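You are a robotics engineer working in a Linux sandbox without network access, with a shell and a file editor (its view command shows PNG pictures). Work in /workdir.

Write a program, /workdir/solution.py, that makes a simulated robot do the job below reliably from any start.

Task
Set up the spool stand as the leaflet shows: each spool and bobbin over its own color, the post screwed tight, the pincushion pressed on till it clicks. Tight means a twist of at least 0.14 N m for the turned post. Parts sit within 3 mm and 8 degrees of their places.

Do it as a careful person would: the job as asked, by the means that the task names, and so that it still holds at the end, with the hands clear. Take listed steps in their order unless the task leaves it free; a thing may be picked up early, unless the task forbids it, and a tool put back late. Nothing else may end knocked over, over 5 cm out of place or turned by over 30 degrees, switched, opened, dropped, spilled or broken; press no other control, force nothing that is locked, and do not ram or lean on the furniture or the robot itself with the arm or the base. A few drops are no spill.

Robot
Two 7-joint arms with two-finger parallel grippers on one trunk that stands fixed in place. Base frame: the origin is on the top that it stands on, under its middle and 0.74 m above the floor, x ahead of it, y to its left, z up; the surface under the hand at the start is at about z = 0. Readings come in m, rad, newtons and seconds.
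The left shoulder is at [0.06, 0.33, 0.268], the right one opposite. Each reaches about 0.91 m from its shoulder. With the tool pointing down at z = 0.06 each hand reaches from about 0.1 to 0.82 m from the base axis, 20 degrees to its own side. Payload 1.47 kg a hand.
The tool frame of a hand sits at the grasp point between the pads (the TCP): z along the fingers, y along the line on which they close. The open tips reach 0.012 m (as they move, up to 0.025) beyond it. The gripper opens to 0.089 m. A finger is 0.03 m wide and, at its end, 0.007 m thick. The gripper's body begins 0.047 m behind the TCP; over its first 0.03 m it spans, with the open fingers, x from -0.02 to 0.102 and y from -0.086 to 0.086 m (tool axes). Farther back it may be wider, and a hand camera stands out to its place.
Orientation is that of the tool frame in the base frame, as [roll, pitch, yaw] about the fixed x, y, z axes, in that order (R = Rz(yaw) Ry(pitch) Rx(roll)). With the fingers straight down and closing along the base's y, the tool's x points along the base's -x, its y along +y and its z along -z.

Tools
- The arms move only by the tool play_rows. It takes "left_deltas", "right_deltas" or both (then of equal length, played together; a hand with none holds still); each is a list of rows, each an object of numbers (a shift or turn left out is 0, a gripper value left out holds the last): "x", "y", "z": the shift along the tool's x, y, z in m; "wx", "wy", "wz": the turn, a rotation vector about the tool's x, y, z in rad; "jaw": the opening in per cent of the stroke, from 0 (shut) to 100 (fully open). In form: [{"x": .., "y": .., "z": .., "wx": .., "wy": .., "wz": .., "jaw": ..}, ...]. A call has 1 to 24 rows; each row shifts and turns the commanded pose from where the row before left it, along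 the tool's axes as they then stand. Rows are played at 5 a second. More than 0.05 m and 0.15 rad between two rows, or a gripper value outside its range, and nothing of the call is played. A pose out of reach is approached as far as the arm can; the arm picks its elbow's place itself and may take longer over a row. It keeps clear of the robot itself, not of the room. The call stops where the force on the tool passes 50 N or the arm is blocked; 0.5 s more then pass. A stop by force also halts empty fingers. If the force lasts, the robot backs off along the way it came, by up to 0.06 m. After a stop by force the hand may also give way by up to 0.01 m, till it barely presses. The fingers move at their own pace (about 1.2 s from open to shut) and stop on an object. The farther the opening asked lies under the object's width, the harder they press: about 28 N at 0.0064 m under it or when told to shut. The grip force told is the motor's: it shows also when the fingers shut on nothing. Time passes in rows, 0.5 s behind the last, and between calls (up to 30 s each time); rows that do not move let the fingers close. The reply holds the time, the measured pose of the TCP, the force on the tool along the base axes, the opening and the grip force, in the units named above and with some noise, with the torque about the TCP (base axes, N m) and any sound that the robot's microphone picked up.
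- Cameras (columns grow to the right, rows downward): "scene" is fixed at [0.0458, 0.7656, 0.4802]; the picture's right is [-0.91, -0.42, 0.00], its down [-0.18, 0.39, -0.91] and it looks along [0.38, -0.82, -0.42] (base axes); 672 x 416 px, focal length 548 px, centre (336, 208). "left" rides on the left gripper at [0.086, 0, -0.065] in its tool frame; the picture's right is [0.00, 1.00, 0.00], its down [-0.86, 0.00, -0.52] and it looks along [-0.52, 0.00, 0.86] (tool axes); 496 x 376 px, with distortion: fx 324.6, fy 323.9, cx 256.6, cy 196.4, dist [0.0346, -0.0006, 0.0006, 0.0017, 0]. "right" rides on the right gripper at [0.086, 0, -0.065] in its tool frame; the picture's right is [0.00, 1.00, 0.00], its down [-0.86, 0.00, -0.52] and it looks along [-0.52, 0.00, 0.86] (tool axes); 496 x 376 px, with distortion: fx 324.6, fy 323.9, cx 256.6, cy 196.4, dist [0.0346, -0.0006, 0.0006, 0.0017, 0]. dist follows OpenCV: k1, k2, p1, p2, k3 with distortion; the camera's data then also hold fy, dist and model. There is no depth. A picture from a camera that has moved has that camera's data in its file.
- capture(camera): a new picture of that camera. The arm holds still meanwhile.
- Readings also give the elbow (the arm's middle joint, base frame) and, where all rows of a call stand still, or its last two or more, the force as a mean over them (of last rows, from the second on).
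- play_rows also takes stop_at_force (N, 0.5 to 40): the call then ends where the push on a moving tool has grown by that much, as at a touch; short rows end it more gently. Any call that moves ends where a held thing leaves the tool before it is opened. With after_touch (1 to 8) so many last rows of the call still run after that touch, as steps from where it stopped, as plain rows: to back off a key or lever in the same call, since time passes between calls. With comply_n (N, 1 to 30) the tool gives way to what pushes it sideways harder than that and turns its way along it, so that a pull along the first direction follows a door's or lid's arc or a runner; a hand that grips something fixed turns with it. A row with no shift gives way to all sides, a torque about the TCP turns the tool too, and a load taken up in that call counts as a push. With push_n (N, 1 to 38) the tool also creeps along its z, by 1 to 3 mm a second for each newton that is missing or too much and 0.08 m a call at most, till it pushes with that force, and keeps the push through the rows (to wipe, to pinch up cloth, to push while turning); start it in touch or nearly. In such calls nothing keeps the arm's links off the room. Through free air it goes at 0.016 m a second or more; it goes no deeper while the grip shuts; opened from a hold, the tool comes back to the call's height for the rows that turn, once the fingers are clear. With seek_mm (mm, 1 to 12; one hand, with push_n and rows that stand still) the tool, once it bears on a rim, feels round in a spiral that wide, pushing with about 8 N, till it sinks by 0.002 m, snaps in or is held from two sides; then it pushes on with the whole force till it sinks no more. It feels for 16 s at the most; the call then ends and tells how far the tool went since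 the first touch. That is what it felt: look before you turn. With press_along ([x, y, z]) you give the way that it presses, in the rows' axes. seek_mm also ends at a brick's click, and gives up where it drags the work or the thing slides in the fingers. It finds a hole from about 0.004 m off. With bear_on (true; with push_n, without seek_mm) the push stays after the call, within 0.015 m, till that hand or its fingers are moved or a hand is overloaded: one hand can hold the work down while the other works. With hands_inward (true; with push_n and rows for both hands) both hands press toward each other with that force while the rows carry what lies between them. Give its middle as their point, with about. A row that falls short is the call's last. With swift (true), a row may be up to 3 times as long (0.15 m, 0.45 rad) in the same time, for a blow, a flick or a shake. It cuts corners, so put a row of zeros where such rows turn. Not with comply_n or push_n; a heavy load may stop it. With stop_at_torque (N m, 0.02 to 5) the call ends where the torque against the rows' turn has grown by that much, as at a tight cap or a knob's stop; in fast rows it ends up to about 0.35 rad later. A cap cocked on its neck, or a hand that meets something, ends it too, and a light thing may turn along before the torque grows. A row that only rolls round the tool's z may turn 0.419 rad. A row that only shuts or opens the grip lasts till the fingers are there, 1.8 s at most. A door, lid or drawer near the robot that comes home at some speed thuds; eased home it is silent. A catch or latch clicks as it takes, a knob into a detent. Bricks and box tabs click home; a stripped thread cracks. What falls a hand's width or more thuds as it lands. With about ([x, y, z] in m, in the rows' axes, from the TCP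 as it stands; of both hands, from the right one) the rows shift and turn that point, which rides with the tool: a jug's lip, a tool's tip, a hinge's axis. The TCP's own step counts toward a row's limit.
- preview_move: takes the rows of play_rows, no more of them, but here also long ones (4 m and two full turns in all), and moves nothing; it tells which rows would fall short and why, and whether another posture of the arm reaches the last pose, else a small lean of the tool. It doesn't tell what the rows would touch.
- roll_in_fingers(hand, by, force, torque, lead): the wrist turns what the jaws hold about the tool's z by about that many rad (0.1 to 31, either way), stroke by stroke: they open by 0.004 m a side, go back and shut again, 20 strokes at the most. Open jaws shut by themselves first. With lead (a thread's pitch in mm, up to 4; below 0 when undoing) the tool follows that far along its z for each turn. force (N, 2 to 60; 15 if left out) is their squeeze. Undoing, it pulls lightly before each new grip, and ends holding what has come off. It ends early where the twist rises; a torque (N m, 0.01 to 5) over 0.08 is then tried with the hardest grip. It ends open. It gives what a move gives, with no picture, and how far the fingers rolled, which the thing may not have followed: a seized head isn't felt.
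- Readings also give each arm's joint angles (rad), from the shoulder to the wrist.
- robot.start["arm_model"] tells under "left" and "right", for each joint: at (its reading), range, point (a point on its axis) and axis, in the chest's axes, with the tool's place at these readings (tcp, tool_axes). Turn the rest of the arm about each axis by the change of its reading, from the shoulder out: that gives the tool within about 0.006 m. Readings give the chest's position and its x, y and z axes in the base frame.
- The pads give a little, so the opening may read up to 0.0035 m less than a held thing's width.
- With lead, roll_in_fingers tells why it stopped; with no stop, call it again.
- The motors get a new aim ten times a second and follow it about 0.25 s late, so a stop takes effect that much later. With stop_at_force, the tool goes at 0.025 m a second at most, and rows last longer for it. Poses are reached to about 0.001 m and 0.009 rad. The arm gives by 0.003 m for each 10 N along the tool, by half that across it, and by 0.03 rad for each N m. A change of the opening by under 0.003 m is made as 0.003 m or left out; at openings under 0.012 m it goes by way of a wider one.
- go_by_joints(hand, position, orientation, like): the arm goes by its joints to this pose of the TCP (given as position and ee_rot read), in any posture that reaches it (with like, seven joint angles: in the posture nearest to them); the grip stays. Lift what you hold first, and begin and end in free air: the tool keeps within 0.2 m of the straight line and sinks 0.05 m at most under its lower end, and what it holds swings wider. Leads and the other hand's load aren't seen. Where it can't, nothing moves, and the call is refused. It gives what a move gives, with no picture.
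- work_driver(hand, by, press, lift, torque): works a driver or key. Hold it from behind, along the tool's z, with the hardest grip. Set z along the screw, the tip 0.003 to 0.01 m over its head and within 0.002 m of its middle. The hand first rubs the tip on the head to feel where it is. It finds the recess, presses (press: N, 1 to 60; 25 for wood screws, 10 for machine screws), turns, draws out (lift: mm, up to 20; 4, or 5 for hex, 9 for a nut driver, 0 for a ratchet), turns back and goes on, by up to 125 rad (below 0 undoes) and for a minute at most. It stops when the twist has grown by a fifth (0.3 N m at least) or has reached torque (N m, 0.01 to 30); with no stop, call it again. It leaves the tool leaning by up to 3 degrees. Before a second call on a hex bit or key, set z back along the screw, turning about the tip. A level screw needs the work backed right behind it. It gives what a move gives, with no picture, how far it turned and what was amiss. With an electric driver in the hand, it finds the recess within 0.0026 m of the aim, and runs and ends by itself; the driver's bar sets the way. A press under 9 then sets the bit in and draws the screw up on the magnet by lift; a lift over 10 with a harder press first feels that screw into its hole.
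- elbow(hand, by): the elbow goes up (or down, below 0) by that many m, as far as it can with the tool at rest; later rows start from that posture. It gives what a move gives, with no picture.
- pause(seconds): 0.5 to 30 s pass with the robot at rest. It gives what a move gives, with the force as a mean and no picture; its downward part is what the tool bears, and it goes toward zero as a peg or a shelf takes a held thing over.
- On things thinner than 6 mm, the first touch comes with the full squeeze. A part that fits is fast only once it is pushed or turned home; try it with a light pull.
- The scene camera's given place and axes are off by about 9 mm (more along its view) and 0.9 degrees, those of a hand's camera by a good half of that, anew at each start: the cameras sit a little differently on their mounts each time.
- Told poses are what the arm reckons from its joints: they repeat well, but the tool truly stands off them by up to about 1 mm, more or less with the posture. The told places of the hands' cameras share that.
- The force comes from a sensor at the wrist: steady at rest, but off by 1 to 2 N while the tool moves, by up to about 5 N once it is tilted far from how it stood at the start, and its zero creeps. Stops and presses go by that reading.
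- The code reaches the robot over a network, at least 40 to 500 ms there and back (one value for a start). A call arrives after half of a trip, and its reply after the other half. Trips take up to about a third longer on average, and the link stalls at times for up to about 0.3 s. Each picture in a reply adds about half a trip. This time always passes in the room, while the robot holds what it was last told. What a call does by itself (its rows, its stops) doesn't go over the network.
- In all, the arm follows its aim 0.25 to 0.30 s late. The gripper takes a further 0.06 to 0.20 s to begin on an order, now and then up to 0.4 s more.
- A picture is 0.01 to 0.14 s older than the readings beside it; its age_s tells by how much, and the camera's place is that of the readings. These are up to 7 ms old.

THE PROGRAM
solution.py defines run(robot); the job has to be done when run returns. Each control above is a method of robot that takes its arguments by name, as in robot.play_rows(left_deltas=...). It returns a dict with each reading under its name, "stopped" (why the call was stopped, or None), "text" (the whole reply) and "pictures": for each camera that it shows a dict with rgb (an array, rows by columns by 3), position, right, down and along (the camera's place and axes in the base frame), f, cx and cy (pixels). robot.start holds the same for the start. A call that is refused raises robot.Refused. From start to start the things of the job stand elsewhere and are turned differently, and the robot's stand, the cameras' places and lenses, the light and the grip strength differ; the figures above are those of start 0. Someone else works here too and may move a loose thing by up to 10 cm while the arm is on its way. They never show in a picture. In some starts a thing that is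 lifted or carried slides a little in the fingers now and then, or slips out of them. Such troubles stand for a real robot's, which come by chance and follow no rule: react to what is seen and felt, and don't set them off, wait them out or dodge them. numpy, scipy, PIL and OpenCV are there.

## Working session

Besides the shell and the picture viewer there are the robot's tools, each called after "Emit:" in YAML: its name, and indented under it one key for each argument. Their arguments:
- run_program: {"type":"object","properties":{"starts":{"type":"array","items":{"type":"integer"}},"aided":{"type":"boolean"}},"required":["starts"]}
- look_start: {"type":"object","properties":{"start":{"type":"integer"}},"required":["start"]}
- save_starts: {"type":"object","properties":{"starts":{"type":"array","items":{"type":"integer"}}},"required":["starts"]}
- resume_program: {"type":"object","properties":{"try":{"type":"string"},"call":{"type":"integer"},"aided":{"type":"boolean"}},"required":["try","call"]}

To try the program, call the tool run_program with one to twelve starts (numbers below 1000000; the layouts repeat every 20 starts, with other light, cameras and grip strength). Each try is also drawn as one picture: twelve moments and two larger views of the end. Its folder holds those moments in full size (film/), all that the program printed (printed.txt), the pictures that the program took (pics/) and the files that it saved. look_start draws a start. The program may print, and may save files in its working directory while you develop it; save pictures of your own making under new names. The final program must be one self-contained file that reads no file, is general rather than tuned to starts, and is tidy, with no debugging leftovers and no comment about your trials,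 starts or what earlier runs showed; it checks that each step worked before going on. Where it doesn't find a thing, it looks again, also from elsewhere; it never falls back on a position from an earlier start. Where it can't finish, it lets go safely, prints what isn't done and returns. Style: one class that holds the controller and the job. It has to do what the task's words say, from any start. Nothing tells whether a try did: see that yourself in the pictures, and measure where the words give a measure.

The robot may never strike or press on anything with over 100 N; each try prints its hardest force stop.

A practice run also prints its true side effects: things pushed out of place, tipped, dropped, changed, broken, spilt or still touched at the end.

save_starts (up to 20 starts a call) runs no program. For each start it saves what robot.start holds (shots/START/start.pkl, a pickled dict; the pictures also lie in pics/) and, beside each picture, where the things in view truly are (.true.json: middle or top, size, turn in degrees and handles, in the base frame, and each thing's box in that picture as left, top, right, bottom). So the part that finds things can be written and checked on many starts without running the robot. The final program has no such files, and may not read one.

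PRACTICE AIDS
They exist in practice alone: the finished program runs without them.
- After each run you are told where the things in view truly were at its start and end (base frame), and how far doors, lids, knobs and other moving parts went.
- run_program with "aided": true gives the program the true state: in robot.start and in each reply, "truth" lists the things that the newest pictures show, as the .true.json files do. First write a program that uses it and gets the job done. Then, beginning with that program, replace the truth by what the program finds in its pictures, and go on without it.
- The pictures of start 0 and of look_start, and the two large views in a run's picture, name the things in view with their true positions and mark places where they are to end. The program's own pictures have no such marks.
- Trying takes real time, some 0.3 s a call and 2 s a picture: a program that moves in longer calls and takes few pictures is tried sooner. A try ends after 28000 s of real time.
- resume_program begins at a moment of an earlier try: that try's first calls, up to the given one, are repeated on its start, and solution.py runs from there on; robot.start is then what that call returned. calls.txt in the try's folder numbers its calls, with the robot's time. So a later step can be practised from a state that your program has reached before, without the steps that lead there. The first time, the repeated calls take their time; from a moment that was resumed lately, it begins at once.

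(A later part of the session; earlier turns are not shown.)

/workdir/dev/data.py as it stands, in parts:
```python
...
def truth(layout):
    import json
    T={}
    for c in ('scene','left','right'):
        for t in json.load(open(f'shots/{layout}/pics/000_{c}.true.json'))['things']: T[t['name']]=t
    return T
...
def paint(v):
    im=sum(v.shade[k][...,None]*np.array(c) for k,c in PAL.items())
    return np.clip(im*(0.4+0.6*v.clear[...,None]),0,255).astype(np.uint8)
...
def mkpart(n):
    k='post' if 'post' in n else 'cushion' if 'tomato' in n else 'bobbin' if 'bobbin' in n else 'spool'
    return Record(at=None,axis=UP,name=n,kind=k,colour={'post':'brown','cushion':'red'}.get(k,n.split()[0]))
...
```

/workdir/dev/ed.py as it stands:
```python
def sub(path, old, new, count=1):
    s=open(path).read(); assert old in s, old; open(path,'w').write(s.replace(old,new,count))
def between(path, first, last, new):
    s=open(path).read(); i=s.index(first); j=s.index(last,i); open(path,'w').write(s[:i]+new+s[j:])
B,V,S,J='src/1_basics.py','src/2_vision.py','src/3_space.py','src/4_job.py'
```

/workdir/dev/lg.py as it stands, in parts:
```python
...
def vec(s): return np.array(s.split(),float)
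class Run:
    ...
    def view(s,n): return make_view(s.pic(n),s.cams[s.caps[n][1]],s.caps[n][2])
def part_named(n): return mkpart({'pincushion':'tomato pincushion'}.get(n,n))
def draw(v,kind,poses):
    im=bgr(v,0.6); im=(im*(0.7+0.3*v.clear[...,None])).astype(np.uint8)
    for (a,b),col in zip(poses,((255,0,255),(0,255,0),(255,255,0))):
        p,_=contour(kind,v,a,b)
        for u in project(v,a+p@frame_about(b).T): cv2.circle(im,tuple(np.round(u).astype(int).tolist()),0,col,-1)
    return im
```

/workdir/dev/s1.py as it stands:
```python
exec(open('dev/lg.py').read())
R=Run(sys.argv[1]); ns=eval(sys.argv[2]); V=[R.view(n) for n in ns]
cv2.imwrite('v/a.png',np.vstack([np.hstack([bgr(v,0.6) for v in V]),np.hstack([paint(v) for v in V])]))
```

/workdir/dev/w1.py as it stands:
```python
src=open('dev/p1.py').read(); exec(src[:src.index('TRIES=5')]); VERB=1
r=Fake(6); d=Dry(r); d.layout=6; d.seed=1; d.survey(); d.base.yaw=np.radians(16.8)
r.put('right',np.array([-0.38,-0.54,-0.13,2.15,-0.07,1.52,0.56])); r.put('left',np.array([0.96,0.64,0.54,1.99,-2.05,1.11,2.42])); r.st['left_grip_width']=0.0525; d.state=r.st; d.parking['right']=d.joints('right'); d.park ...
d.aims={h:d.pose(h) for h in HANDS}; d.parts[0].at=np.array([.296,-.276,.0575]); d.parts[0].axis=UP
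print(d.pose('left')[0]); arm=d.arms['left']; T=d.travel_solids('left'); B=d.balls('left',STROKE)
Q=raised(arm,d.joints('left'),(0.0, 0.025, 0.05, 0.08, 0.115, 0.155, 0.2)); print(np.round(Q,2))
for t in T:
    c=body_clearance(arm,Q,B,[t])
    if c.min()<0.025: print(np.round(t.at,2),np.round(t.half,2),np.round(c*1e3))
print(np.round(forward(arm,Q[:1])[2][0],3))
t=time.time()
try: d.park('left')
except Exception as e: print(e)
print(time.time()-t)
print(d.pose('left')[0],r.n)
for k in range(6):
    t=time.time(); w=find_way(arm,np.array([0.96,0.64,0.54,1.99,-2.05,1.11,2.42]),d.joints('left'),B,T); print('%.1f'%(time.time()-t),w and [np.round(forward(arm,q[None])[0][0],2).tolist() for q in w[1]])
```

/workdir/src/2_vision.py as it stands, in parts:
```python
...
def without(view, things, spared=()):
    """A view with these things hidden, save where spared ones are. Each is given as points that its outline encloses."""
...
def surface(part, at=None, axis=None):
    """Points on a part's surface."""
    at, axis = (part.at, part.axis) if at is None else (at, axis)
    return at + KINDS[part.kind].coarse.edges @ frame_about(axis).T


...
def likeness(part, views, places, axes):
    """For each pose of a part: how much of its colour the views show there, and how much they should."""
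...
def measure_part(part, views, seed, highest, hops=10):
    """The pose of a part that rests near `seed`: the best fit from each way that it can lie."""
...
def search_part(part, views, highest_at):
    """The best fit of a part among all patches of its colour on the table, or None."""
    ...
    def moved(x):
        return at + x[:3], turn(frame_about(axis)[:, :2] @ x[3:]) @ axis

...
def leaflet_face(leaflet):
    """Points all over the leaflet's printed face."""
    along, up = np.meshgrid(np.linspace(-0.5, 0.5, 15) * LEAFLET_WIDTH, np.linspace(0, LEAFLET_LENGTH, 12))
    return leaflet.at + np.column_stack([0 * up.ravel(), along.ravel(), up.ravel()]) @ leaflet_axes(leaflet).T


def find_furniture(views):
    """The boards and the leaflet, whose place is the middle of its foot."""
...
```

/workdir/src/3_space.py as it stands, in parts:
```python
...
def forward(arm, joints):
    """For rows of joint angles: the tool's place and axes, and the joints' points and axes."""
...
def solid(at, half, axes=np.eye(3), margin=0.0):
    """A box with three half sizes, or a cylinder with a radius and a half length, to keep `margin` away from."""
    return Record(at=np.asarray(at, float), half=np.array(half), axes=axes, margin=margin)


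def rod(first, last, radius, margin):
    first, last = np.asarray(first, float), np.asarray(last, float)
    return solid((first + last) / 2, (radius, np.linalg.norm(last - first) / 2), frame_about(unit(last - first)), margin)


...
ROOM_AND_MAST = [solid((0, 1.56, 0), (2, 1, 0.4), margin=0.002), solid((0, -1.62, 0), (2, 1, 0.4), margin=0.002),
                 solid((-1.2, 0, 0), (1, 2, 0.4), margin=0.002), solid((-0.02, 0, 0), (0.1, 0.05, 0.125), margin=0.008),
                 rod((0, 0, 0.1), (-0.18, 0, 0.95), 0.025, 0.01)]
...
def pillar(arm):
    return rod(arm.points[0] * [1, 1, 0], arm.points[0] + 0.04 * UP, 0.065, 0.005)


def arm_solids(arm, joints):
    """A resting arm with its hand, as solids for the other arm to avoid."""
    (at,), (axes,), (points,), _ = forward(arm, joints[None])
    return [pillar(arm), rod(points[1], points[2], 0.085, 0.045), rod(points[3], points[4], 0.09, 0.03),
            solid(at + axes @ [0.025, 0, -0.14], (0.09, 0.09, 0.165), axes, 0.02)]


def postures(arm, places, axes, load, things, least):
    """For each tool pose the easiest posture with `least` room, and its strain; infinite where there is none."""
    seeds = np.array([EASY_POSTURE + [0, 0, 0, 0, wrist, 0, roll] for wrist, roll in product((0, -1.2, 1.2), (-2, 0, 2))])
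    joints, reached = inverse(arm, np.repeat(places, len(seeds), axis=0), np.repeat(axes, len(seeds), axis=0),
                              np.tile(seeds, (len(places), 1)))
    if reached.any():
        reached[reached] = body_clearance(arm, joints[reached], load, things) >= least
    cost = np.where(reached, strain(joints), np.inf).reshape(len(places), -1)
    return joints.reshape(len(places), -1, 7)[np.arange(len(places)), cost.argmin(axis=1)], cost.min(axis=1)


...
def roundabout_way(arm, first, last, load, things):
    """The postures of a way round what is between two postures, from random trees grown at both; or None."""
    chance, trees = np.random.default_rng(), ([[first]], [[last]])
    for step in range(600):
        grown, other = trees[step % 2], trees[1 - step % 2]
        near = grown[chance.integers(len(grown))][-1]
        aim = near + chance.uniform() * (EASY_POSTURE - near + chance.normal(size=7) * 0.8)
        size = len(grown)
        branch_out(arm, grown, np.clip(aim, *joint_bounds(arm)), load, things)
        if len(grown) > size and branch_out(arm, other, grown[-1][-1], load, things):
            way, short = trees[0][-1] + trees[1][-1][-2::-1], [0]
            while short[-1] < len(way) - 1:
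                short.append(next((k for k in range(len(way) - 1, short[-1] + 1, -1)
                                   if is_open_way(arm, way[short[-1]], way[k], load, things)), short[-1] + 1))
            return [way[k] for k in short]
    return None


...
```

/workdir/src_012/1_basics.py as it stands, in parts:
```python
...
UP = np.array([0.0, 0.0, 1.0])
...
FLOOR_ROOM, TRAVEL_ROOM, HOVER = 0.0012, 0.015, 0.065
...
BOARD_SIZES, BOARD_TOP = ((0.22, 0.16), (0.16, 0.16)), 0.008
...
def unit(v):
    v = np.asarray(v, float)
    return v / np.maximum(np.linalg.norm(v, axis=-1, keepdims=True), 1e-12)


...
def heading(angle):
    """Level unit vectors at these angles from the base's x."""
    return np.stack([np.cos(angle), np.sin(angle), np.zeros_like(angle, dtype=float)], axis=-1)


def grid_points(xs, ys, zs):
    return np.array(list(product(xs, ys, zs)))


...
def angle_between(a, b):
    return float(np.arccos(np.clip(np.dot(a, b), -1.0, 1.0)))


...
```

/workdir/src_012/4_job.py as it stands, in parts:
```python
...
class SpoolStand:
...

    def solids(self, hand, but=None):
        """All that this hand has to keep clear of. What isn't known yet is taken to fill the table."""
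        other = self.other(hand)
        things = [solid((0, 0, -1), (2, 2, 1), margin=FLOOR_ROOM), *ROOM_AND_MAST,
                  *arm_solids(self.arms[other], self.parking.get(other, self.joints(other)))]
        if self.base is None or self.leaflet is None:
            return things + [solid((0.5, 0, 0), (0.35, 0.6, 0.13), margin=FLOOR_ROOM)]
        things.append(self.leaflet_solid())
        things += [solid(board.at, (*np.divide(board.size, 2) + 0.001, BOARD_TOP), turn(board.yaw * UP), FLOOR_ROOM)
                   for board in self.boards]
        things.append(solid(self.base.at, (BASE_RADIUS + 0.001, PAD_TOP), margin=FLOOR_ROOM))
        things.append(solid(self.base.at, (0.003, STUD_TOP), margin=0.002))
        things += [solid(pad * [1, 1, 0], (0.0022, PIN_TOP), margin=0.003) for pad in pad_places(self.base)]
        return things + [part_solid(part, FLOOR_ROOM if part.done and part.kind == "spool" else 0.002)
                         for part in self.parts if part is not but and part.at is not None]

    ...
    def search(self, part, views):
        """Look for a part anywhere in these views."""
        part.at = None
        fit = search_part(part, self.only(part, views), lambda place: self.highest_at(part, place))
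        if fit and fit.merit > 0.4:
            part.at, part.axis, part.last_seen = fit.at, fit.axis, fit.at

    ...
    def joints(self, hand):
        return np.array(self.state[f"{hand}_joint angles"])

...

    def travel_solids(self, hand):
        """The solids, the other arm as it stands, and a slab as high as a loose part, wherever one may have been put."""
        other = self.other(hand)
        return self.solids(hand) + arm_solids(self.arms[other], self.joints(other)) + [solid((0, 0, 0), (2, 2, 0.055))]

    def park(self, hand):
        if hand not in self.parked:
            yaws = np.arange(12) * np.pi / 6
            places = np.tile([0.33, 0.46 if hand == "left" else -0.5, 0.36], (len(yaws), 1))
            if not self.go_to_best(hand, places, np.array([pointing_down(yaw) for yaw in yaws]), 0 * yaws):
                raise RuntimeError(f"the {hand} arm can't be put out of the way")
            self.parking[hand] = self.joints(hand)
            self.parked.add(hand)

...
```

```bash
cd /workdir && cat > /tmp/e.py <<'EOF'
exec(open('dev/ed.py').read())
between(S,'def arm_solids(','def postures(','''def arm_solids(arm, joints, margin):
    """A resting arm with its hand, as solids for the other arm to avoid."""
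    (at,), (axes,), (points,), _ = forward(arm, joints[None])
    return [pillar(arm), rod(points[1], points[2], 0.1, margin), rod(points[3], points[4], 0.09, margin),
            solid(at + axes @ [0.025, 0, -0.14], (0.09, 0.09, 0.165), axes, margin)]


''')
between(J,'    def solids(self, hand, but=None):','        if self.base is None or self.leaflet is None:','''    def solids(self, hand, but=None):
        """All that this hand has to keep clear of where it works, the other arm being parked."""
        other = self.other(hand)
        return self.surroundings(but) + arm_solids(self.arms[other], self.parking.get(other, self.joints(other)), 0.03)

    def surroundings(self, but=None):
        """The room and the things on the table, as solids. What isn't known yet is taken to fill the table."""
        things = [solid((0, 0, -1), (2, 2, 1), margin=FLOOR_ROOM), *ROOM_AND_MAST]
''')
between(J,'    def travel_solids(','    def park(','''    def travel_solids(self, hand):
        """The surroundings, the other arm as it stands, and a slab as high as a loose part that may have been moved."""
        other = self.other(hand)
        return self.surroundings() + arm_solids(self.arms[other], self.joints(other), 0.0) + [solid((0, 0, 0), (2, 2, 0.055))]

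''')
sub(S,'np.random.default_rng(), ([[first]]','np.random.default_rng(), ([[first]]')
EOF
python /tmp/e.py; python dev/w1.py | tail -18
```

```text
[ 0.3  -0.28  0.06] [0.01 0.05] [10. 10. 20. 30. 30. 30. 30.]
[-0.01 -0.3   0.39] [0.1  0.15] [30. 30. 29. 20. 11.  8. 17.]
[0. 0. 0.] [2.   2.   0.06] [20. 30. 30. 30. 30. 30. 30.]
[[ 0.06   0.33   0.268]
 [ 0.06   0.33   0.268]
 [ 0.16   0.186  0.503]
 [ 0.159  0.141  0.476]
 [ 0.126 -0.121  0.245]
 [ 0.126 -0.121  0.245]
 [ 0.159 -0.198  0.155]]
0.1470775604248047
[0.33 0.46 0.36] 6
0.1 [[0.54, 0.25, 0.3], [0.33, 0.46, 0.36]]
0.1 [[0.54, 0.25, 0.3], [0.33, 0.46, 0.36]]
0.1 [[0.54, 0.25, 0.3], [0.33, 0.46, 0.36]]
0.1 [[0.54, 0.25, 0.3], [0.33, 0.46, 0.36]]
0.1 [[0.54, 0.25, 0.3], [0.33, 0.46, 0.36]]
0.1 [[0.54, 0.25, 0.3], [0.33, 0.46, 0.36]]
```

```bash
cd /workdir && grep -n "\*\*\|!!" runs/012_start{47,48,49,50,51}/log.txt | grep -v "0.04\] tilt\|0.067\] tilt 0\|0.068\] tilt 0\|0.131\] tilt 0" | cut -c1-200; echo; sed -n 540,610p runs/012_start44/log.txt | cut -c1-220
```

```text
runs/012_start47/log.txt:126:  ** turned post moved [0.357, -0.264, 0.1] (#60) -> [0.355, -0.263, 0.05] tilt 0
runs/012_start48/log.txt:130:  ** turned post moved [0.354, -0.406, 0.099] (#68) -> [0.355, -0.407, 0.05] tilt 0
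runs/012_start48/log.txt:273:  !! grip RuntimeError("the fingers didn't shut on it")
runs/012_start48/log.txt:280:  ** yellow quilting spool moved [0.258, 0.125, 0.029] (#138) -> [0.311, 0.076, 0.029] tilt 0
runs/012_start48/log.txt:510:  ** yellow bobbin moved [0.273, 0.109, 0.069] (#244) -> [0.273, 0.108, 0.014] tilt 180
runs/012_start48/log.txt:552:   ** yellow bobbin moved [0.285, -0.135, 0.108] (#266) -> [0.286, -0.136, 0.067] tilt 180
runs/012_start48/log.txt:672:  ** tomato pincushion moved [0.259, 0.047, 0.083] (#316) -> [0.261, 0.047, 0.032] tilt 0
runs/012_start49/log.txt:118:  ** turned post moved [0.343, -0.417, 0.101] (#56) -> [0.344, -0.419, 0.05] tilt 0
runs/012_start49/log.txt:144:  !! mount RuntimeError('it has slipped out of the fingers')
runs/012_start49/log.txt:149: ** turned post moved [0.344, -0.419, 0.05] (#71) -> [0.225, -0.065, 0.029] tilt 95
runs/012_start49/log.txt:201:  ** turned post moved [0.463, 0.179, 0.062] (#103) -> [0.464, 0.179, 0.014] tilt 91
runs/012_start49/log.txt:246:  ** turned post moved [0.463, 0.179, 0.097] (#127) -> [0.464, 0.18, 0.05] tilt 0
runs/012_start49/log.txt:531:  ** red bobbin moved [0.32, 0.037, 0.068] (#262) -> [0.322, 0.032, 0.014] tilt 0
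runs/012_start49/log.txt:725:  !! grip RuntimeError("the fingers didn't shut on it")
runs/012_start49/log.txt:732:  ** tomato pincushion moved [0.226, -0.31, 0.032] (#351) -> [0.288, -0.302, 0.032] tilt 0
runs/012_start50/log.txt:119:  ** turned post moved [0.332, -0.204, 0.107] (#56) -> [0.331, -0.204, 0.058] tilt 0
runs/012_start50/log.txt:456:  ** yellow bobbin moved [0.309, 0.157, 0.069] (#213) -> [0.312, 0.158, 0.014] tilt 180
runs/012_start50/log.txt:500:   ** yellow bobbin moved [0.361, -0.038, 0.108] (#236) -> [0.362, -0.039, 0.067] tilt 180
runs/012_start50/log.txt:617:  ** tomato pincushion moved [0.213, -0.204, 0.073] (#288) -> [0.211, -0.204, 0.024] tilt 0
runs/012_start51/log.txt:19:  ** spool stand base moved [0.248, -0.165, 0.041] (#14) -> [0.196, -0.136, 0.041] tilt 0
runs/012_start51/log.txt:123:  ** turned post moved [0.38, -0.408, 0.1] (#59) -> [0.38, -0.408, 0.05] tilt 0
runs/012_start51/log.txt:534:  ** blue bobbin moved [0.285, -0.023, 0.069] (#244) -> [0.29, -0.02, 0.014] tilt 180
runs/012_start51/log.txt:579:   ** blue bobbin moved [0.152, -0.131, 0.108] (#267) -> [0.151, -0.132, 0.067] tilt 180
runs/012_start51/log.txt:636:  ** tomato pincushion moved [0.332, -0.204, 0.074] (#292) -> [0.331, -0.205, 0.024] tilt 0

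  #259 capture right
  #260 t688 go_b r   p[ 326.1 -380.6  121.2] w88.3 F[ 0.4  0.1 -0.1] q[-0.21 -0.53 -0.03  2.86  0.08  0.83  1.29]   
  #261 capture right
  > check_base
   fit_base [271.1 -10.5   0. ] seen 0.00 matched 0.00
   fit_base [271.1 -10.5   0. ] seen 0.00 matched 0.00
   base True [271.1 -10.5   0.1] 160.84 [0.1 0.5]
  measure_part [ 327.4 -360.8   23.9] [-0.  0. -1.] merit 0.64 share 0.68 seen [1. 1.] matched [0.58 0.55]
  pincushion at [ 327.4 -360.8   23.9] tilt 180 az 135 | ERR [ 0.4  0.2 -0.1] true tilt 180 (#261)
 > plan pincushion
  right cost 1.5+0.2 lean 53->32 open 64 hold [-1.2  0.   9.8] [-0.79 -0.    0.61] drop 0 rest [ 368.  -336.    26.2] 95
 > grip right pincushion
  #262 t697 play r 1  p[ 326.4 -380.3  121.3] w64.5 F[ 0.4 -0.1 -0.1] q[-0.21 -0.53 -0.03  2.86  0.08  0.83  1.29]   
  #263 t700 go_b r   p[ 332.7 -356.1  121.1] w64.5 F[ 0.2  0.3 -0.4] q[ 0.36  0.17 -0.1   2.3  -0.39  1.52  2.81]   
  #264 t701 play r 2  p[ 332.3 -355.7   95.7] w64.5 F[ 0.3  0.4 -0.2] q[ 0.36  0.23 -0.1   2.31 -0.4   1.45  2.83]   
  #265 capture right
  fit_outline [ 327.  -360.8   24.6] [-0.03  0.01 -1.  ] merit 0.53 share 0.34 seen [1.   1.   0.97] matched [0.56 0.51 0.44]
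  !! grip RuntimeError("it isn't seen where it was")
 > recover
 > measure right pincushion
  #266 t703 play r 2  p[ 332.1 -356.2  121. ] w64.5 F[ 0.2  0.5 -0.5] q[ 0.36  0.17 -0.1   2.3  -0.39  1.52  2.81]   
  #267 t705 play r 1  p[ 332.1 -356.1  121.1] w88.3 F[ 0.3  0.4 -0.5] q[ 0.36  0.17 -0.1   2.3  -0.39  1.52  2.81]   
  #268 t708 go_b r   p[ 326.9 -380.   120.3] w88.3 F[ 0.3 -0.1 -0.2] q[-0.2  -0.53 -0.04  2.86  0.07  0.83  1.29]   
  #269 capture right
  #270 t711 go_b r   p[ 347.1 -361.3  119.9] w88.3 F[ 0.2 -0.2  0. ] q[-0.05 -0.4  -0.06  2.75 -0.04  0.86 -0.07]   
  #271 capture right
  > check_base
   fit_base [271.1 -10.5   0. ] seen 0.00 matched 0.00
   fit_base [271.1 -10.5   0. ] seen 0.00 matched 0.00
   base True [271.1 -10.5   0.1] 160.84 [0.1 0.5]
  measure_part [ 327.  -361.    23.8] [-0.  0. -1.] merit 0.59 share 0.65 seen [1. 1.] matched [0.54 0.5 ]
  pincushion at [ 327.  -361.    23.8] tilt 180 az 127 | ERR [ 0.   0.  -0.2] true tilt 180 (#271)
 > plan pincushion
  right cost 1.5+0.2 lean 53->32 open 64 hold [-1.2  0.   9.8] [-0.79 -0.    0.61] drop 0 rest [ 368.  -336.    26.2] 95
 > grip right pincushion
  #272 t721 play r 1  p[ 347.1 -361.2  120.5] w64.5 F[ 0.4 -0.1 -0.2] q[-0.05 -0.4  -0.06  2.75 -0.04  0.87 -0.07]   
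  #273 t726 go_b r   p[ 330.8 -365.9  120.6] w64.5 F[0.8 0.4 0.6] q[-0.55  0.2   0.09  2.26  0.35  1.54 -2.84]   
  #274 t728 play r 2  p[ 331.1 -366.9   96.4] w64.5 F[0.9 0.4 0.6] q[-0.54  0.25  0.09  2.27  0.35  1.48 -2.86]   
  #275 capture right
  fit_outline [ 326.8 -360.6   24.2] [-0.01  0.02 -1.  ] merit 0.60 share 0.55 seen [1. 1. 1.] matched [0.49 0.59 0.51]
  #276 t729 play r 1  p[ 331.1 -366.4   85.9] w64.5 F[0.7 0.3 0.8] q[-0.54  0.28  0.09  2.27  0.35  1.45 -2.87]   
  #277 t735 play r 24 {'stop_at_force': 4.0} p[ 331.4 -366.5   37.4] w64.5 F[0.8 0.4 0.8] q[-0.54  0.4   0.09  2.27  0.35  1.33 -2.9 ]   
  #278 t737 play r 4 {'stop_at_force': 4.0} p[ 331.9 -366.8   30.1] w64.5 F[0.7 0.4 0.7] q[-0.54  0.42  0.09  2.27  0.35  1.31 -2.9 ]   
  #279 t739 play r 1  p[ 331.8 -366.8   30.2] w50.5 F[0.7 0.4 0.9] q[-0.54  0.42  0.09  2.27  0.35  1.31 -2.9 ]   
  held [-0.4 -0.  10. ] [-0.793 -0.     0.609] pincushion at [ 327.2 -360.7   23.8] tilt 180 az 20 | ERR [ 0.2  0.3 -0.2] true tilt 180 (#275)
 #280 t740 play r 4  p[ 331.4 -367.4   94.7] w50.5 F[0.9 0.6 0.2] q[-0.55  0.26  0.1   2.27  0.35  1.48 -2.86]   
 > set_down right pincushion
  #281 t742 play r 2  p[ 331.3 -367.   120. ] w50.5 F[0.8 0.4 0.1] q[-0.55  0.2   0.09  2.26  0.35  1.54 -2.84]   
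  #282 t745 go_b r   p[ 367.8 -329.6  164.6] w50.5 F[-0.1  0.  -1.2] q[ 0.35 -0.33  0.01  2.61 -0.58  1.15 -0.89]   
  #283 t747 play r 4  p[ 368.3 -329.7   83.7] w50.5 F[ 0.1  0.1 -1.1] q[ 0.31 -0.12  0.    2.67 -0.7   0.92 -0.72]   
  > check_hold right
   #284 capture right
   fit_held [-0.6 -0.1  9.7] [-0.79  0.    0.61] merit 0.30 share 0.62 seen [0.61] matched [0.3]
   held [-0.6 -0.1  9.7] [-0.793  0.     0.609] pincushion at [ 368.2 -335.4   75.8] tilt 95 az -90 | ERR [1.2 0.6 0.8] true tilt 95 (#284)
  #285 t749 play r 1  p[ 367.8 -330.4   84.5] w50.5 F[ 0.1  0.1 -1. ] q[ 0.31 -0.12  0.    2.68 -0.7   0.92 -0.73]   
  #286 t755 play r 24 {'stop_at_force': 2.5} p[ 368.4 -330.3   35.7] w50.5 F[ 0.  0. -1.] q[ 0.29  0.05 -0.    2.67 -0.81  0.78 -0.59]   
  #287 t756 play r 4 {'stop_at_force': 2.5} p[ 367.9 -330.    34.6] w50.5 F[-0.2  0.3 -0.2] q[ 0.29  0.05 -0.    2.67 -0.82  0.78 -0.59] stopped in row 3 (right hand): the force on the tool changed by as much as was aske
  #288 t758 play r 3 {'stop_at_force': 2.5} p[ 367.8 -330.    34.6] w50.5 F[-0.4  0.3 -0.1] q[ 0.29  0.05 -0.    2.67 -0.81  0.78 -0.59] stopped in row 2 (right hand): the force on the tool changed by as much as was aske
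  > release right
   #289 t759 play r 1  p[ 367.8 -330.    34.6] w74.7 F[ 0.  -0.1 -0.6] q[ 0.29  0.05 -0.    2.67 -0.82  0.78 -0.59]   
   #290 t761 play r 3  p[ 368.  -330.3   49.3] w74.7 F[ 0.  -0.1 -0.7] q[ 0.3  -0.    0.    2.68 -0.78  0.82 -0.63]   
   #291 t762 play r 3  p[ 367.8 -330.    99.1] w74.7 F[-0.2 -0.2 -0.8] q[ 0.31 -0.17  0.01  2.67 -0.67  0.96 -0.76]   
 > measure right pincushion
  #292 t764 play r 1  p[ 368.1 -329.9   98.9] w88.7 F[ 0.  -0.1 -0.9] q[ 0.31 -0.16  0.01  2.67 -0.67  0.96 -0.76]   
  #293 t766 go_b r   p[ 386.5 -331.   123. ] w88.7 F[ 0.2  0.1 -0.3] q[ 0.06 -0.27 -0.05  2.63 -0.04  0.85 -0.23]   
  #294 capture right
  ** tomato pincushion moved [0.367, -0.336, 0.075] (#284) -> [0.37, -0.328, 0.023] tilt 76
  #295 t769 go_b r   p[ 372.5 -354.3  122.6] w88.7 F[ 0.3 -0.1 -0.1] q[-0.09 -0.35 -0.03  2.72  0.09  0.8   1.13]   
  #296 capture right
  > check_base
   fit_base [271.1 -10.5   0. ] seen 0.00 matched 0.00
```

```bash
cd /workdir && cat > dev/k4.py <<'EOF'
exec(open('dev/lg.py').read())
rows=[]; ims=[]
for r in sorted(glob.glob(sys.argv[1])):
    R=Run(r)
    for i,l in enumerate(R.lines):
        m=re.search(r'#(\d+) capture',l)
        if m: n=int(m.group(1))
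        m=re.search(r'measure_part \[([^\]]*)\] \[([^\]]*)\]',l)
        if m: at,ax=vec(m.group(1))/1e3,unit(vec(m.group(2)))
        m=re.search(r'> grip \w+ (.*)$',l)
        if m: name=m.group(1); ing=True
        if 'fit_outline' in l and l.startswith('  fit_outline'):
            p=part_named(name); p.at,p.axis=at,ax; v=R.view(n)
            shifts=grid_points(*[np.arange(-4,5)*0.006]*2,(0.0,)); sh,due=likeness(p,[v],at+shifts,np.tile(ax,(81,1)))
            a=(sh.max()-max(sh[40],0))/due.max(); rows.append((a,sh[40]/due[40],r[-7:],n,name,np.round(ax[2],2),shifts[sh.argmax()][:2]))
            if a>0.2: ims.append(np.vstack([draw(v,p.kind,[(at,ax)]),paint(v)]))
for x in sorted(rows,key=lambda x:-x[0])[:12]: print('%.2f %.2f'%x[:2],*x[2:])
print(len(rows))
if ims: cv2.imwrite('v/a.png',np.hstack(ims[:4]))
EOF
python dev/k4.py 'runs/012*'
```

```text
0.03 0.21 start40 214 yellow bobbin 1.0 [0.006 0.   ]
0.03 0.46 start42 46 post -0.16 [ 0.    -0.006]
0.00 0.72 start40 44 post -0.06 [0. 0.]
0.00 0.70 start40 70 post 1.0 [0. 0.]
0.00 0.97 start40 102 red spool 0.0 [0. 0.]
0.00 0.80 start40 127 yellow spool 1.0 [0. 0.]
0.00 0.94 start40 156 blue spool 0.0 [0. 0.]
0.00 1.00 start40 185 red bobbin 0.81 [0. 0.]
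0.00 1.00 start40 241 blue bobbin 0.83 [0. 0.]
0.00 0.60 start40 266 pincushion 1.0 [0. 0.]
0.00 nan start40 294 pincushion 1.0 [-0.024 -0.024]
0.00 nan start40 294 pincushion 1.0 [-0.024 -0.024]
219/workdir/dev/k4.py:15: RuntimeWarning: invalid value encountered in scalar divide
  a=(sh.max()-max(sh[40],0))/due.max(); rows.append((a,sh[40]/due[40],r[-7:],n,name,np.round(ax[2],2),shifts[sh.argmax()][:2]))
```

View /workdir/v/a.png

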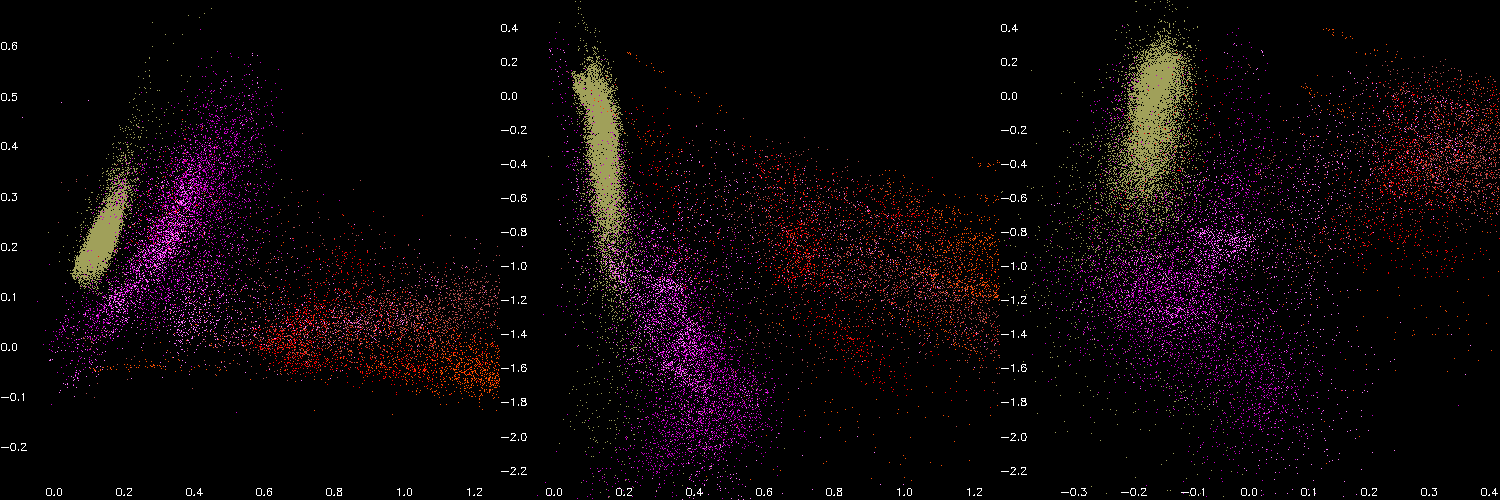

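```bash
cd /workdir && sed -i "s/if 'fit_outline' in l and l.startswith('  fit_outline'):/if l.startswith('  fit_outline') and ing:/; s/^            p=part_named(name); p.at/            ing=False; p=part_named(name); p.at/; s/if a>0.2:/if a>0.12:/" dev/k4.py && python dev/k4.py 'runs/012*'; python dev/s1.py runs/012_start44 "[261,265,275]"
```

```text
0.12 0.48 start49 47 post -0.02 [0.006 0.   ]
0.03 0.21 start40 214 yellow bobbin 1.0 [0.006 0.   ]
0.03 0.46 start42 46 post -0.16 [ 0.    -0.006]
0.00 0.72 start40 44 post -0.06 [0. 0.]
0.00 0.70 start40 70 post 1.0 [0. 0.]
0.00 0.97 start40 102 red spool 0.0 [0. 0.]
0.00 0.80 start40 127 yellow spool 1.0 [0. 0.]
0.00 0.94 start40 156 blue spool 0.0 [0. 0.]
0.00 1.00 start40 185 red bobbin 0.81 [0. 0.]
0.00 1.00 start40 241 blue bobbin 0.83 [0. 0.]
0.00 0.60 start40 266 pincushion 1.0 [0. 0.]
0.00 1.00 start41 46 post -0.03 [0. 0.]
119
```

View /workdir/v/a.png

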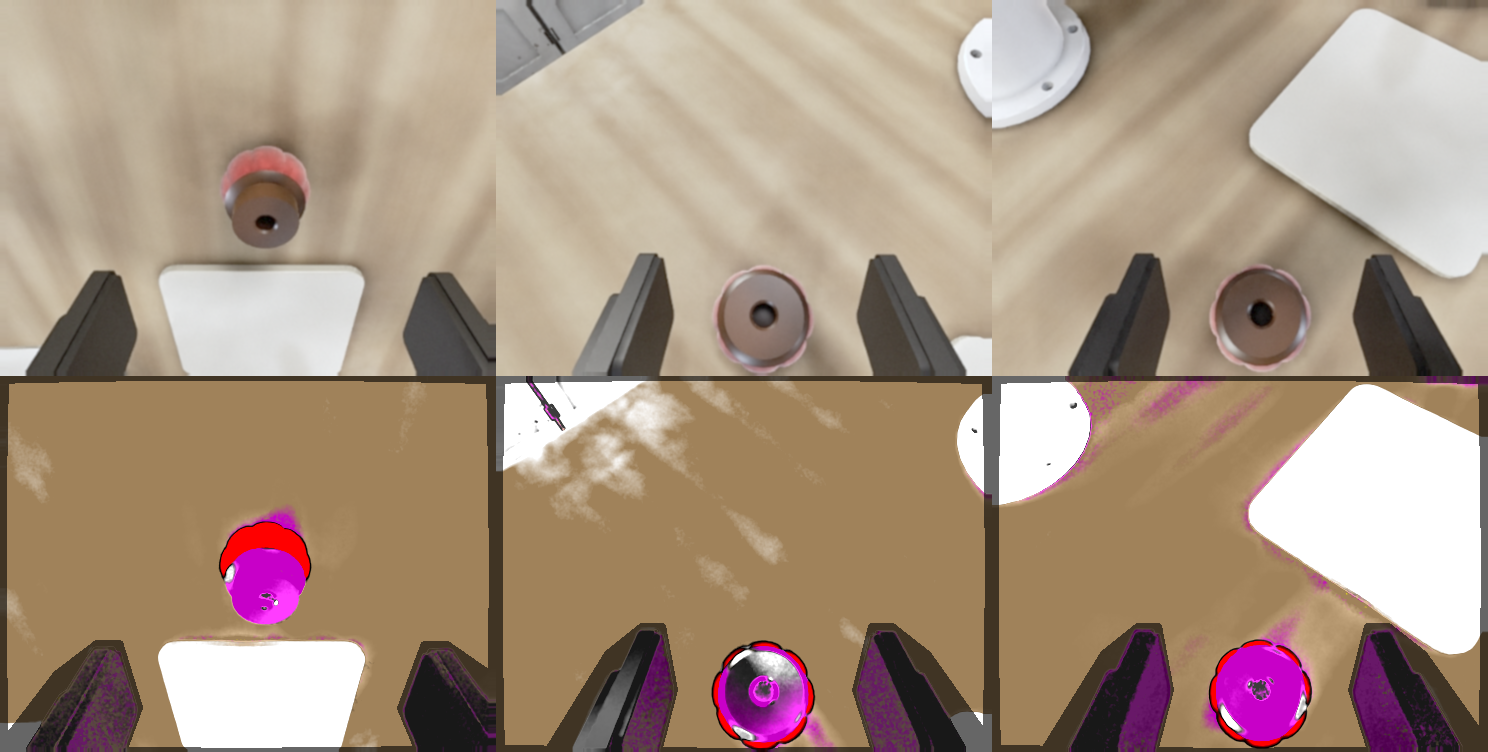

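```bash
cd /workdir && sed -i 's/for x in sorted(rows,key=lambda x:-x\[0\])\[:12\]/for x in sorted(rows,key=lambda x:-x[0])[:3]+sorted(rows,key=lambda x:x[1])[:8]/' dev/k4.py && python dev/k4.py 'runs/012*'; cat > dev/k5.py <<'EOF'
# regression: survey search and close measures of the post and the cushion (and red things) on logged views
exec(open('dev/lg.py').read())
for r in sorted(glob.glob(sys.argv[1])):
    R=Run(r); caps=[]; T=truth(int(r.split('start')[1])%20); txt='\n'.join(R.lines)
    Vs=[R.view(n) for n in sorted(R.caps)[:6]]; boards,leaf=find_furniture(Vs)
    m=re.findall(r'base None \[([^\]]*)\] ([-\d.]+)',txt)[-1]; out=[]; base=Record(at=vec(m[0])/1e3,yaw=np.radians(float(m[1])),order=1)
    known=[leaflet_face(leaf),base.at+0.07*heading(np.arange(12)*0.52)+0.02*UP]
    for name in ('tomato pincushion','turned post','red quilting spool','red bobbin'):
        p=mkpart(name); f=search_part(p,[without(v,known) for v in Vs],lambda x:BOARD_TOP)
        out.append('%s %.2f %s'%(name[-6:],f.merit,np.round((f.at-T[name]['centre'])*1e3).astype(int)) if f else name+' NONE')
        if f: known.append(surface(p,f.at,f.axis))
    print(r[-7:],' | '.join(out)); seen=0
    for i,l in enumerate(R.lines):
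        m=re.search(r'#(\d+) capture',l)
        if m: caps.append(int(m.group(1)))
        m=re.search(r'> measure \w+ (.*)$',l)
        if m: name=m.group(1); caps=[]
        m=re.search(r'measure_part \[([^\]]*)\] \[([^\]]*)\] merit ([\d.]+) share ([-\d.]+)',l)
        if m and name in('post','pincushion') and seen<7:
            seen+=1; p=part_named(name); at=vec(m.group(1))/1e3; f=measure_part(p,[R.view(n) for n in caps],at+[0.002,0.001,0],BOARD_TOP,hops=4)
            print('     ',name,caps,'old',m.group(3),m.group(4),'new %.2f %.2f'%(f.merit,f.share),np.round((f.at-at)*1e3,1),'%.0f'%np.degrees(angle_between(f.axis,unit(vec(m.group(2))))))
EOF
(timeout 560 python dev/k5.py 'runs/012_start4[0-5]' > v/o1.txt 2>&1 & timeout 560 python dev/k5.py 'runs/012_start[45][16-9]' > v/o2.txt 2>&1; wait); cat v/o1.txt v/o2.txt
```

```text
0.12 0.48 start49 47 post -0.02 [0.006 0.   ]
0.03 0.21 start40 214 yellow bobbin 1.0 [0.006 0.   ]
0.03 0.46 start42 46 post -0.16 [ 0.    -0.006]
-0.21 -0.60 start45 306 pincushion -1.0 [0.024 0.024]
-0.13 -0.60 start45 296 pincushion -1.0 [0.024 0.018]
-0.41 -0.53 start42 202 yellow bobbin 1.0 [0.006 0.006]
-0.12 -0.38 start44 265 pincushion -1.0 [0.024 0.018]
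0.00 0.02 start48 208 red bobbin 1.0 [0. 0.]
0.03 0.21 start40 214 yellow bobbin 1.0 [0.006 0.   ]
0.00 0.37 start49 94 post -0.11 [0. 0.]
0.00 0.39 start47 221 yellow bobbin 1.0 [0. 0.]
119
start40 ushion 0.62 [ 0 -1 -1] | d post 0.88 [0 0 0] |  spool 0.60 [-1 -1  0] | bobbin 0.91 [ 0 -1  0]
      post [39, 41] old 0.74 0.63 new 0.77 0.78 [ 0.1  0.  -0.1] 0
      post [65, 67] old 0.69 0.69 new 0.72 0.77 [ 0.1  0.  -0.2] 0
      pincushion [259, 261] old 0.62 0.59 new 0.63 0.66 [ 0.1 -0.  -0. ] 0
start41 ushion 0.84 [ 0  0 -1] | d post 0.87 [-1  1  0] |  spool 0.62 [-2  0  0] | bobbin 0.69 [  62 -196    4]
      post [39, 41] old 0.80 0.76 new 0.81 0.85 [-0.1  0.   0.2] 0
      post [65, 67] old 0.68 0.57 new 0.72 0.82 [ 0.  -0.   0.1] 0
      pincushion [282, 284] old 0.65 0.55 new 0.69 0.64 [-0.  0.  0.] 0
start42 ushion 0.82 [-1  0  0] | d post 0.87 [-1  1  1] |  spool 0.83 [0 0 0] | bobbin 0.94 [0 0 0]
      post [40, 42] old 0.82 0.74 new 0.72 0.72 [-1.3  1.7 -1. ] 3
      post [65, 67] old 0.68 0.70 new 0.70 0.76 [-0.1 -0.   0. ] 0
      pincushion [247, 249] old 0.65 0.55 new 0.69 0.64 [-0. -0.  0.] 0
start43 ushion 0.74 [0 0 0] | d post 0.84 [-1 -1  1] |  spool 0.80 [-1  0  0] | bobbin 0.79 [-1  1 -1]
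      post [38, 40] old 0.68 0.34 new 0.79 0.87 [-0.5 -0.2 -0.7] 1
      post [67, 69] old 0.44 -0.21 new 0.65 0.74 [ 0. -0.  0.] 0
      post [83, 85] old 0.44 -0.14 new 0.64 0.83 [-0.  -0.1 -0. ] 0
      post [92, 94] old 0.43 -0.18 new 0.66 0.82 [ 0. -0. -0.] 0
      post [100, 102] old 0.46 -0.10 new 0.67 0.83 [ 0.  0. -0.] 0
      post [108, 110] old 0.31 -0.34 new 0.58 0.66 [ 0.1 -0.1 -0.3] 0
      post [123, 125] old 0.46 -0.05 new 0.64 0.83 [-0.  0. -0.] 0
start44 ushion 0.75 [0 0 1] | d post 0.83 [0 0 0] |  spool 0.84 [0 0 0] | bobbin 1.01 [0 0 0]
      post [42, 44] old 0.77 0.60 new 0.81 0.80 [0.  0.1 0.1] 0
      post [72, 74] old 0.73 0.82 new 0.75 0.86 [0.  0.  0.2] 0
      pincushion [259, 261] old 0.64 0.68 new 0.68 0.88 [-0.1  0.  -0.1] 0
      pincushion [269, 271] old 0.59 0.65 new 0.65 0.88 [0.  0.1 0. ] 0
      pincushion [294, 296] old 0.64 0.69 new 0.63 0.76 [-0.  -0.1  0. ] 0
      pincushion [319, 321] old 0.67 0.57 new 0.68 0.64 [-0.1  0.   0. ] 0
start45 ushion 0.71 [1 2 0] | d post 0.77 [1 1 0] |  spool 0.62 [-1  1  1] | bobbin 0.80 [-1  0  0]
      post [41, 43] old 0.72 0.71 new 0.69 0.77 [1.2 1.1 0.1] 0
      post [68, 70] old 0.63 0.41 new 0.69 0.64 [ 0.  0. -0.] 0
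      pincushion [290, 292] old 0.62 0.77 new 0.62 0.77 [-0. -0.  0.] 0
      pincushion [300, 302] old 0.58 0.74 new 0.59 0.84 [0.1 0.1 0.1] 0
      pincushion [310, 312] old 0.59 0.79 new 0.58 0.83 [0.  0.2 0.1] 0
      pincushion [335, 337] old 0.65 0.64 new 0.66 0.78 [-0.1  0.   0. ] 0
      pincushion [360, 362] old 0.59 0.54 new 0.63 0.70 [0.1 0.1 0.1] 0
start41 ushion 0.84 [ 0  0 -1] | d post 0.87 [-1  1  0] |  spool 0.62 [-2  0  0] | bobbin 0.69 [  62 -196    4]
      post [39, 41] old 0.80 0.76 new 0.81 0.85 [-0.1  0.   0.2] 0
      post [65, 67] old 0.68 0.57 new 0.72 0.82 [ 0.  -0.   0.1] 0
      pincushion [282, 284] old 0.65 0.55 new 0.69 0.64 [-0.  0.  0.] 0
start46 ushion 0.60 [ 0  1 -1] | d post 0.79 [0 0 1] |  spool 0.80 [ 0  0 -1] | bobbin 0.92 [0 1 0]
      post [41, 43] old 0.88 0.81 new 0.90 0.88 [-0. -0. -0.] 0
start47 ushion 0.71 [1 0 0] | d post 0.93 [0 1 0] |  spool 0.78 [1 0 0] | bobbin 0.94 [1 0 0]
      post [41, 43] old 0.81 0.70 new 0.83 0.85 [-0.  -0.  -0.1] 0
      post [71, 73] old 0.67 0.55 new 0.72 0.74 [-0.1 -0.  -0. ] 0
      pincushion [266, 268] old 0.66 0.58 new 0.67 0.66 [-0.1  0.  -0. ] 0
start48 ushion 0.69 [-1  1  1] | d post 0.82 [-1  1  1] |  spool 0.79 [0 0 0] | bobbin 0.86 [ 0  0 -1]
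      post [39, 41] old 0.65 0.37 new 0.72 0.80 [ 1.7 -1.   0.1] 2
      post [78, 80] old 0.58 0.25 new 0.62 0.49 [ 0.  0. -0.] 0
      pincushion [300, 303] old 0.67 0.75 new 0.68 0.85 [-0.2 -0.2 -0.1] 1
      pincushion [329, 331] old 0.63 0.58 new 0.66 0.67 [-0.  -0.   0.1] 0
start49 ushion 0.74 [-1  1  0] | d post 0.78 [-2  0  0] |  spool 0.80 [1 0 0] | bobbin 0.84 [2 1 0]
      post [40, 42] old 0.72 0.60 new 0.72 0.70 [ 0.5 -0.1 -0.2] 1
      post [66, 68] old 0.60 0.55 new 0.64 0.73 [-0.1  0.1  0. ] 0
      post [88, 90] old 0.69 0.45 new 0.44 0.40 [-0.3 -0.  -7.5] 12
      post [112, 114] old 0.64 0.47 new 0.67 0.65 [-0.   0.1 -0.1] 0
      post [139, 141] old 0.71 0.74 new 0.73 0.82 [-0.1  0.  -0. ] 0
      pincushion [346, 348] old 0.78 0.62 new 0.77 0.60 [-0.   0.   0.2] 0
      pincushion [360, 362] old 0.13 -0.02 new 0.77 0.60 [9.4 2.5 6.6] 65
start51 ushion 0.74 [0 0 0] | d post 0.81 [-1  0  0] |  spool 0.77 [0 0 0] | bobbin 0.93 [1 1 0]
      post [46, 48] old 0.74 0.53 new 0.74 0.72 [-1.3  1.6  0.2] 0
      post [70, 72] old 0.60 0.45 new 0.65 0.65 [ 0.  -0.1  0.1] 0
      pincushion [279, 281] old 0.65 0.57 new 0.67 0.70 [-0.1 -0.  -0. ] 0
      pincushion [302, 304] old 0.60 0.56 new 0.60 0.67 [ 0.   0.1 -0. ] 0
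```

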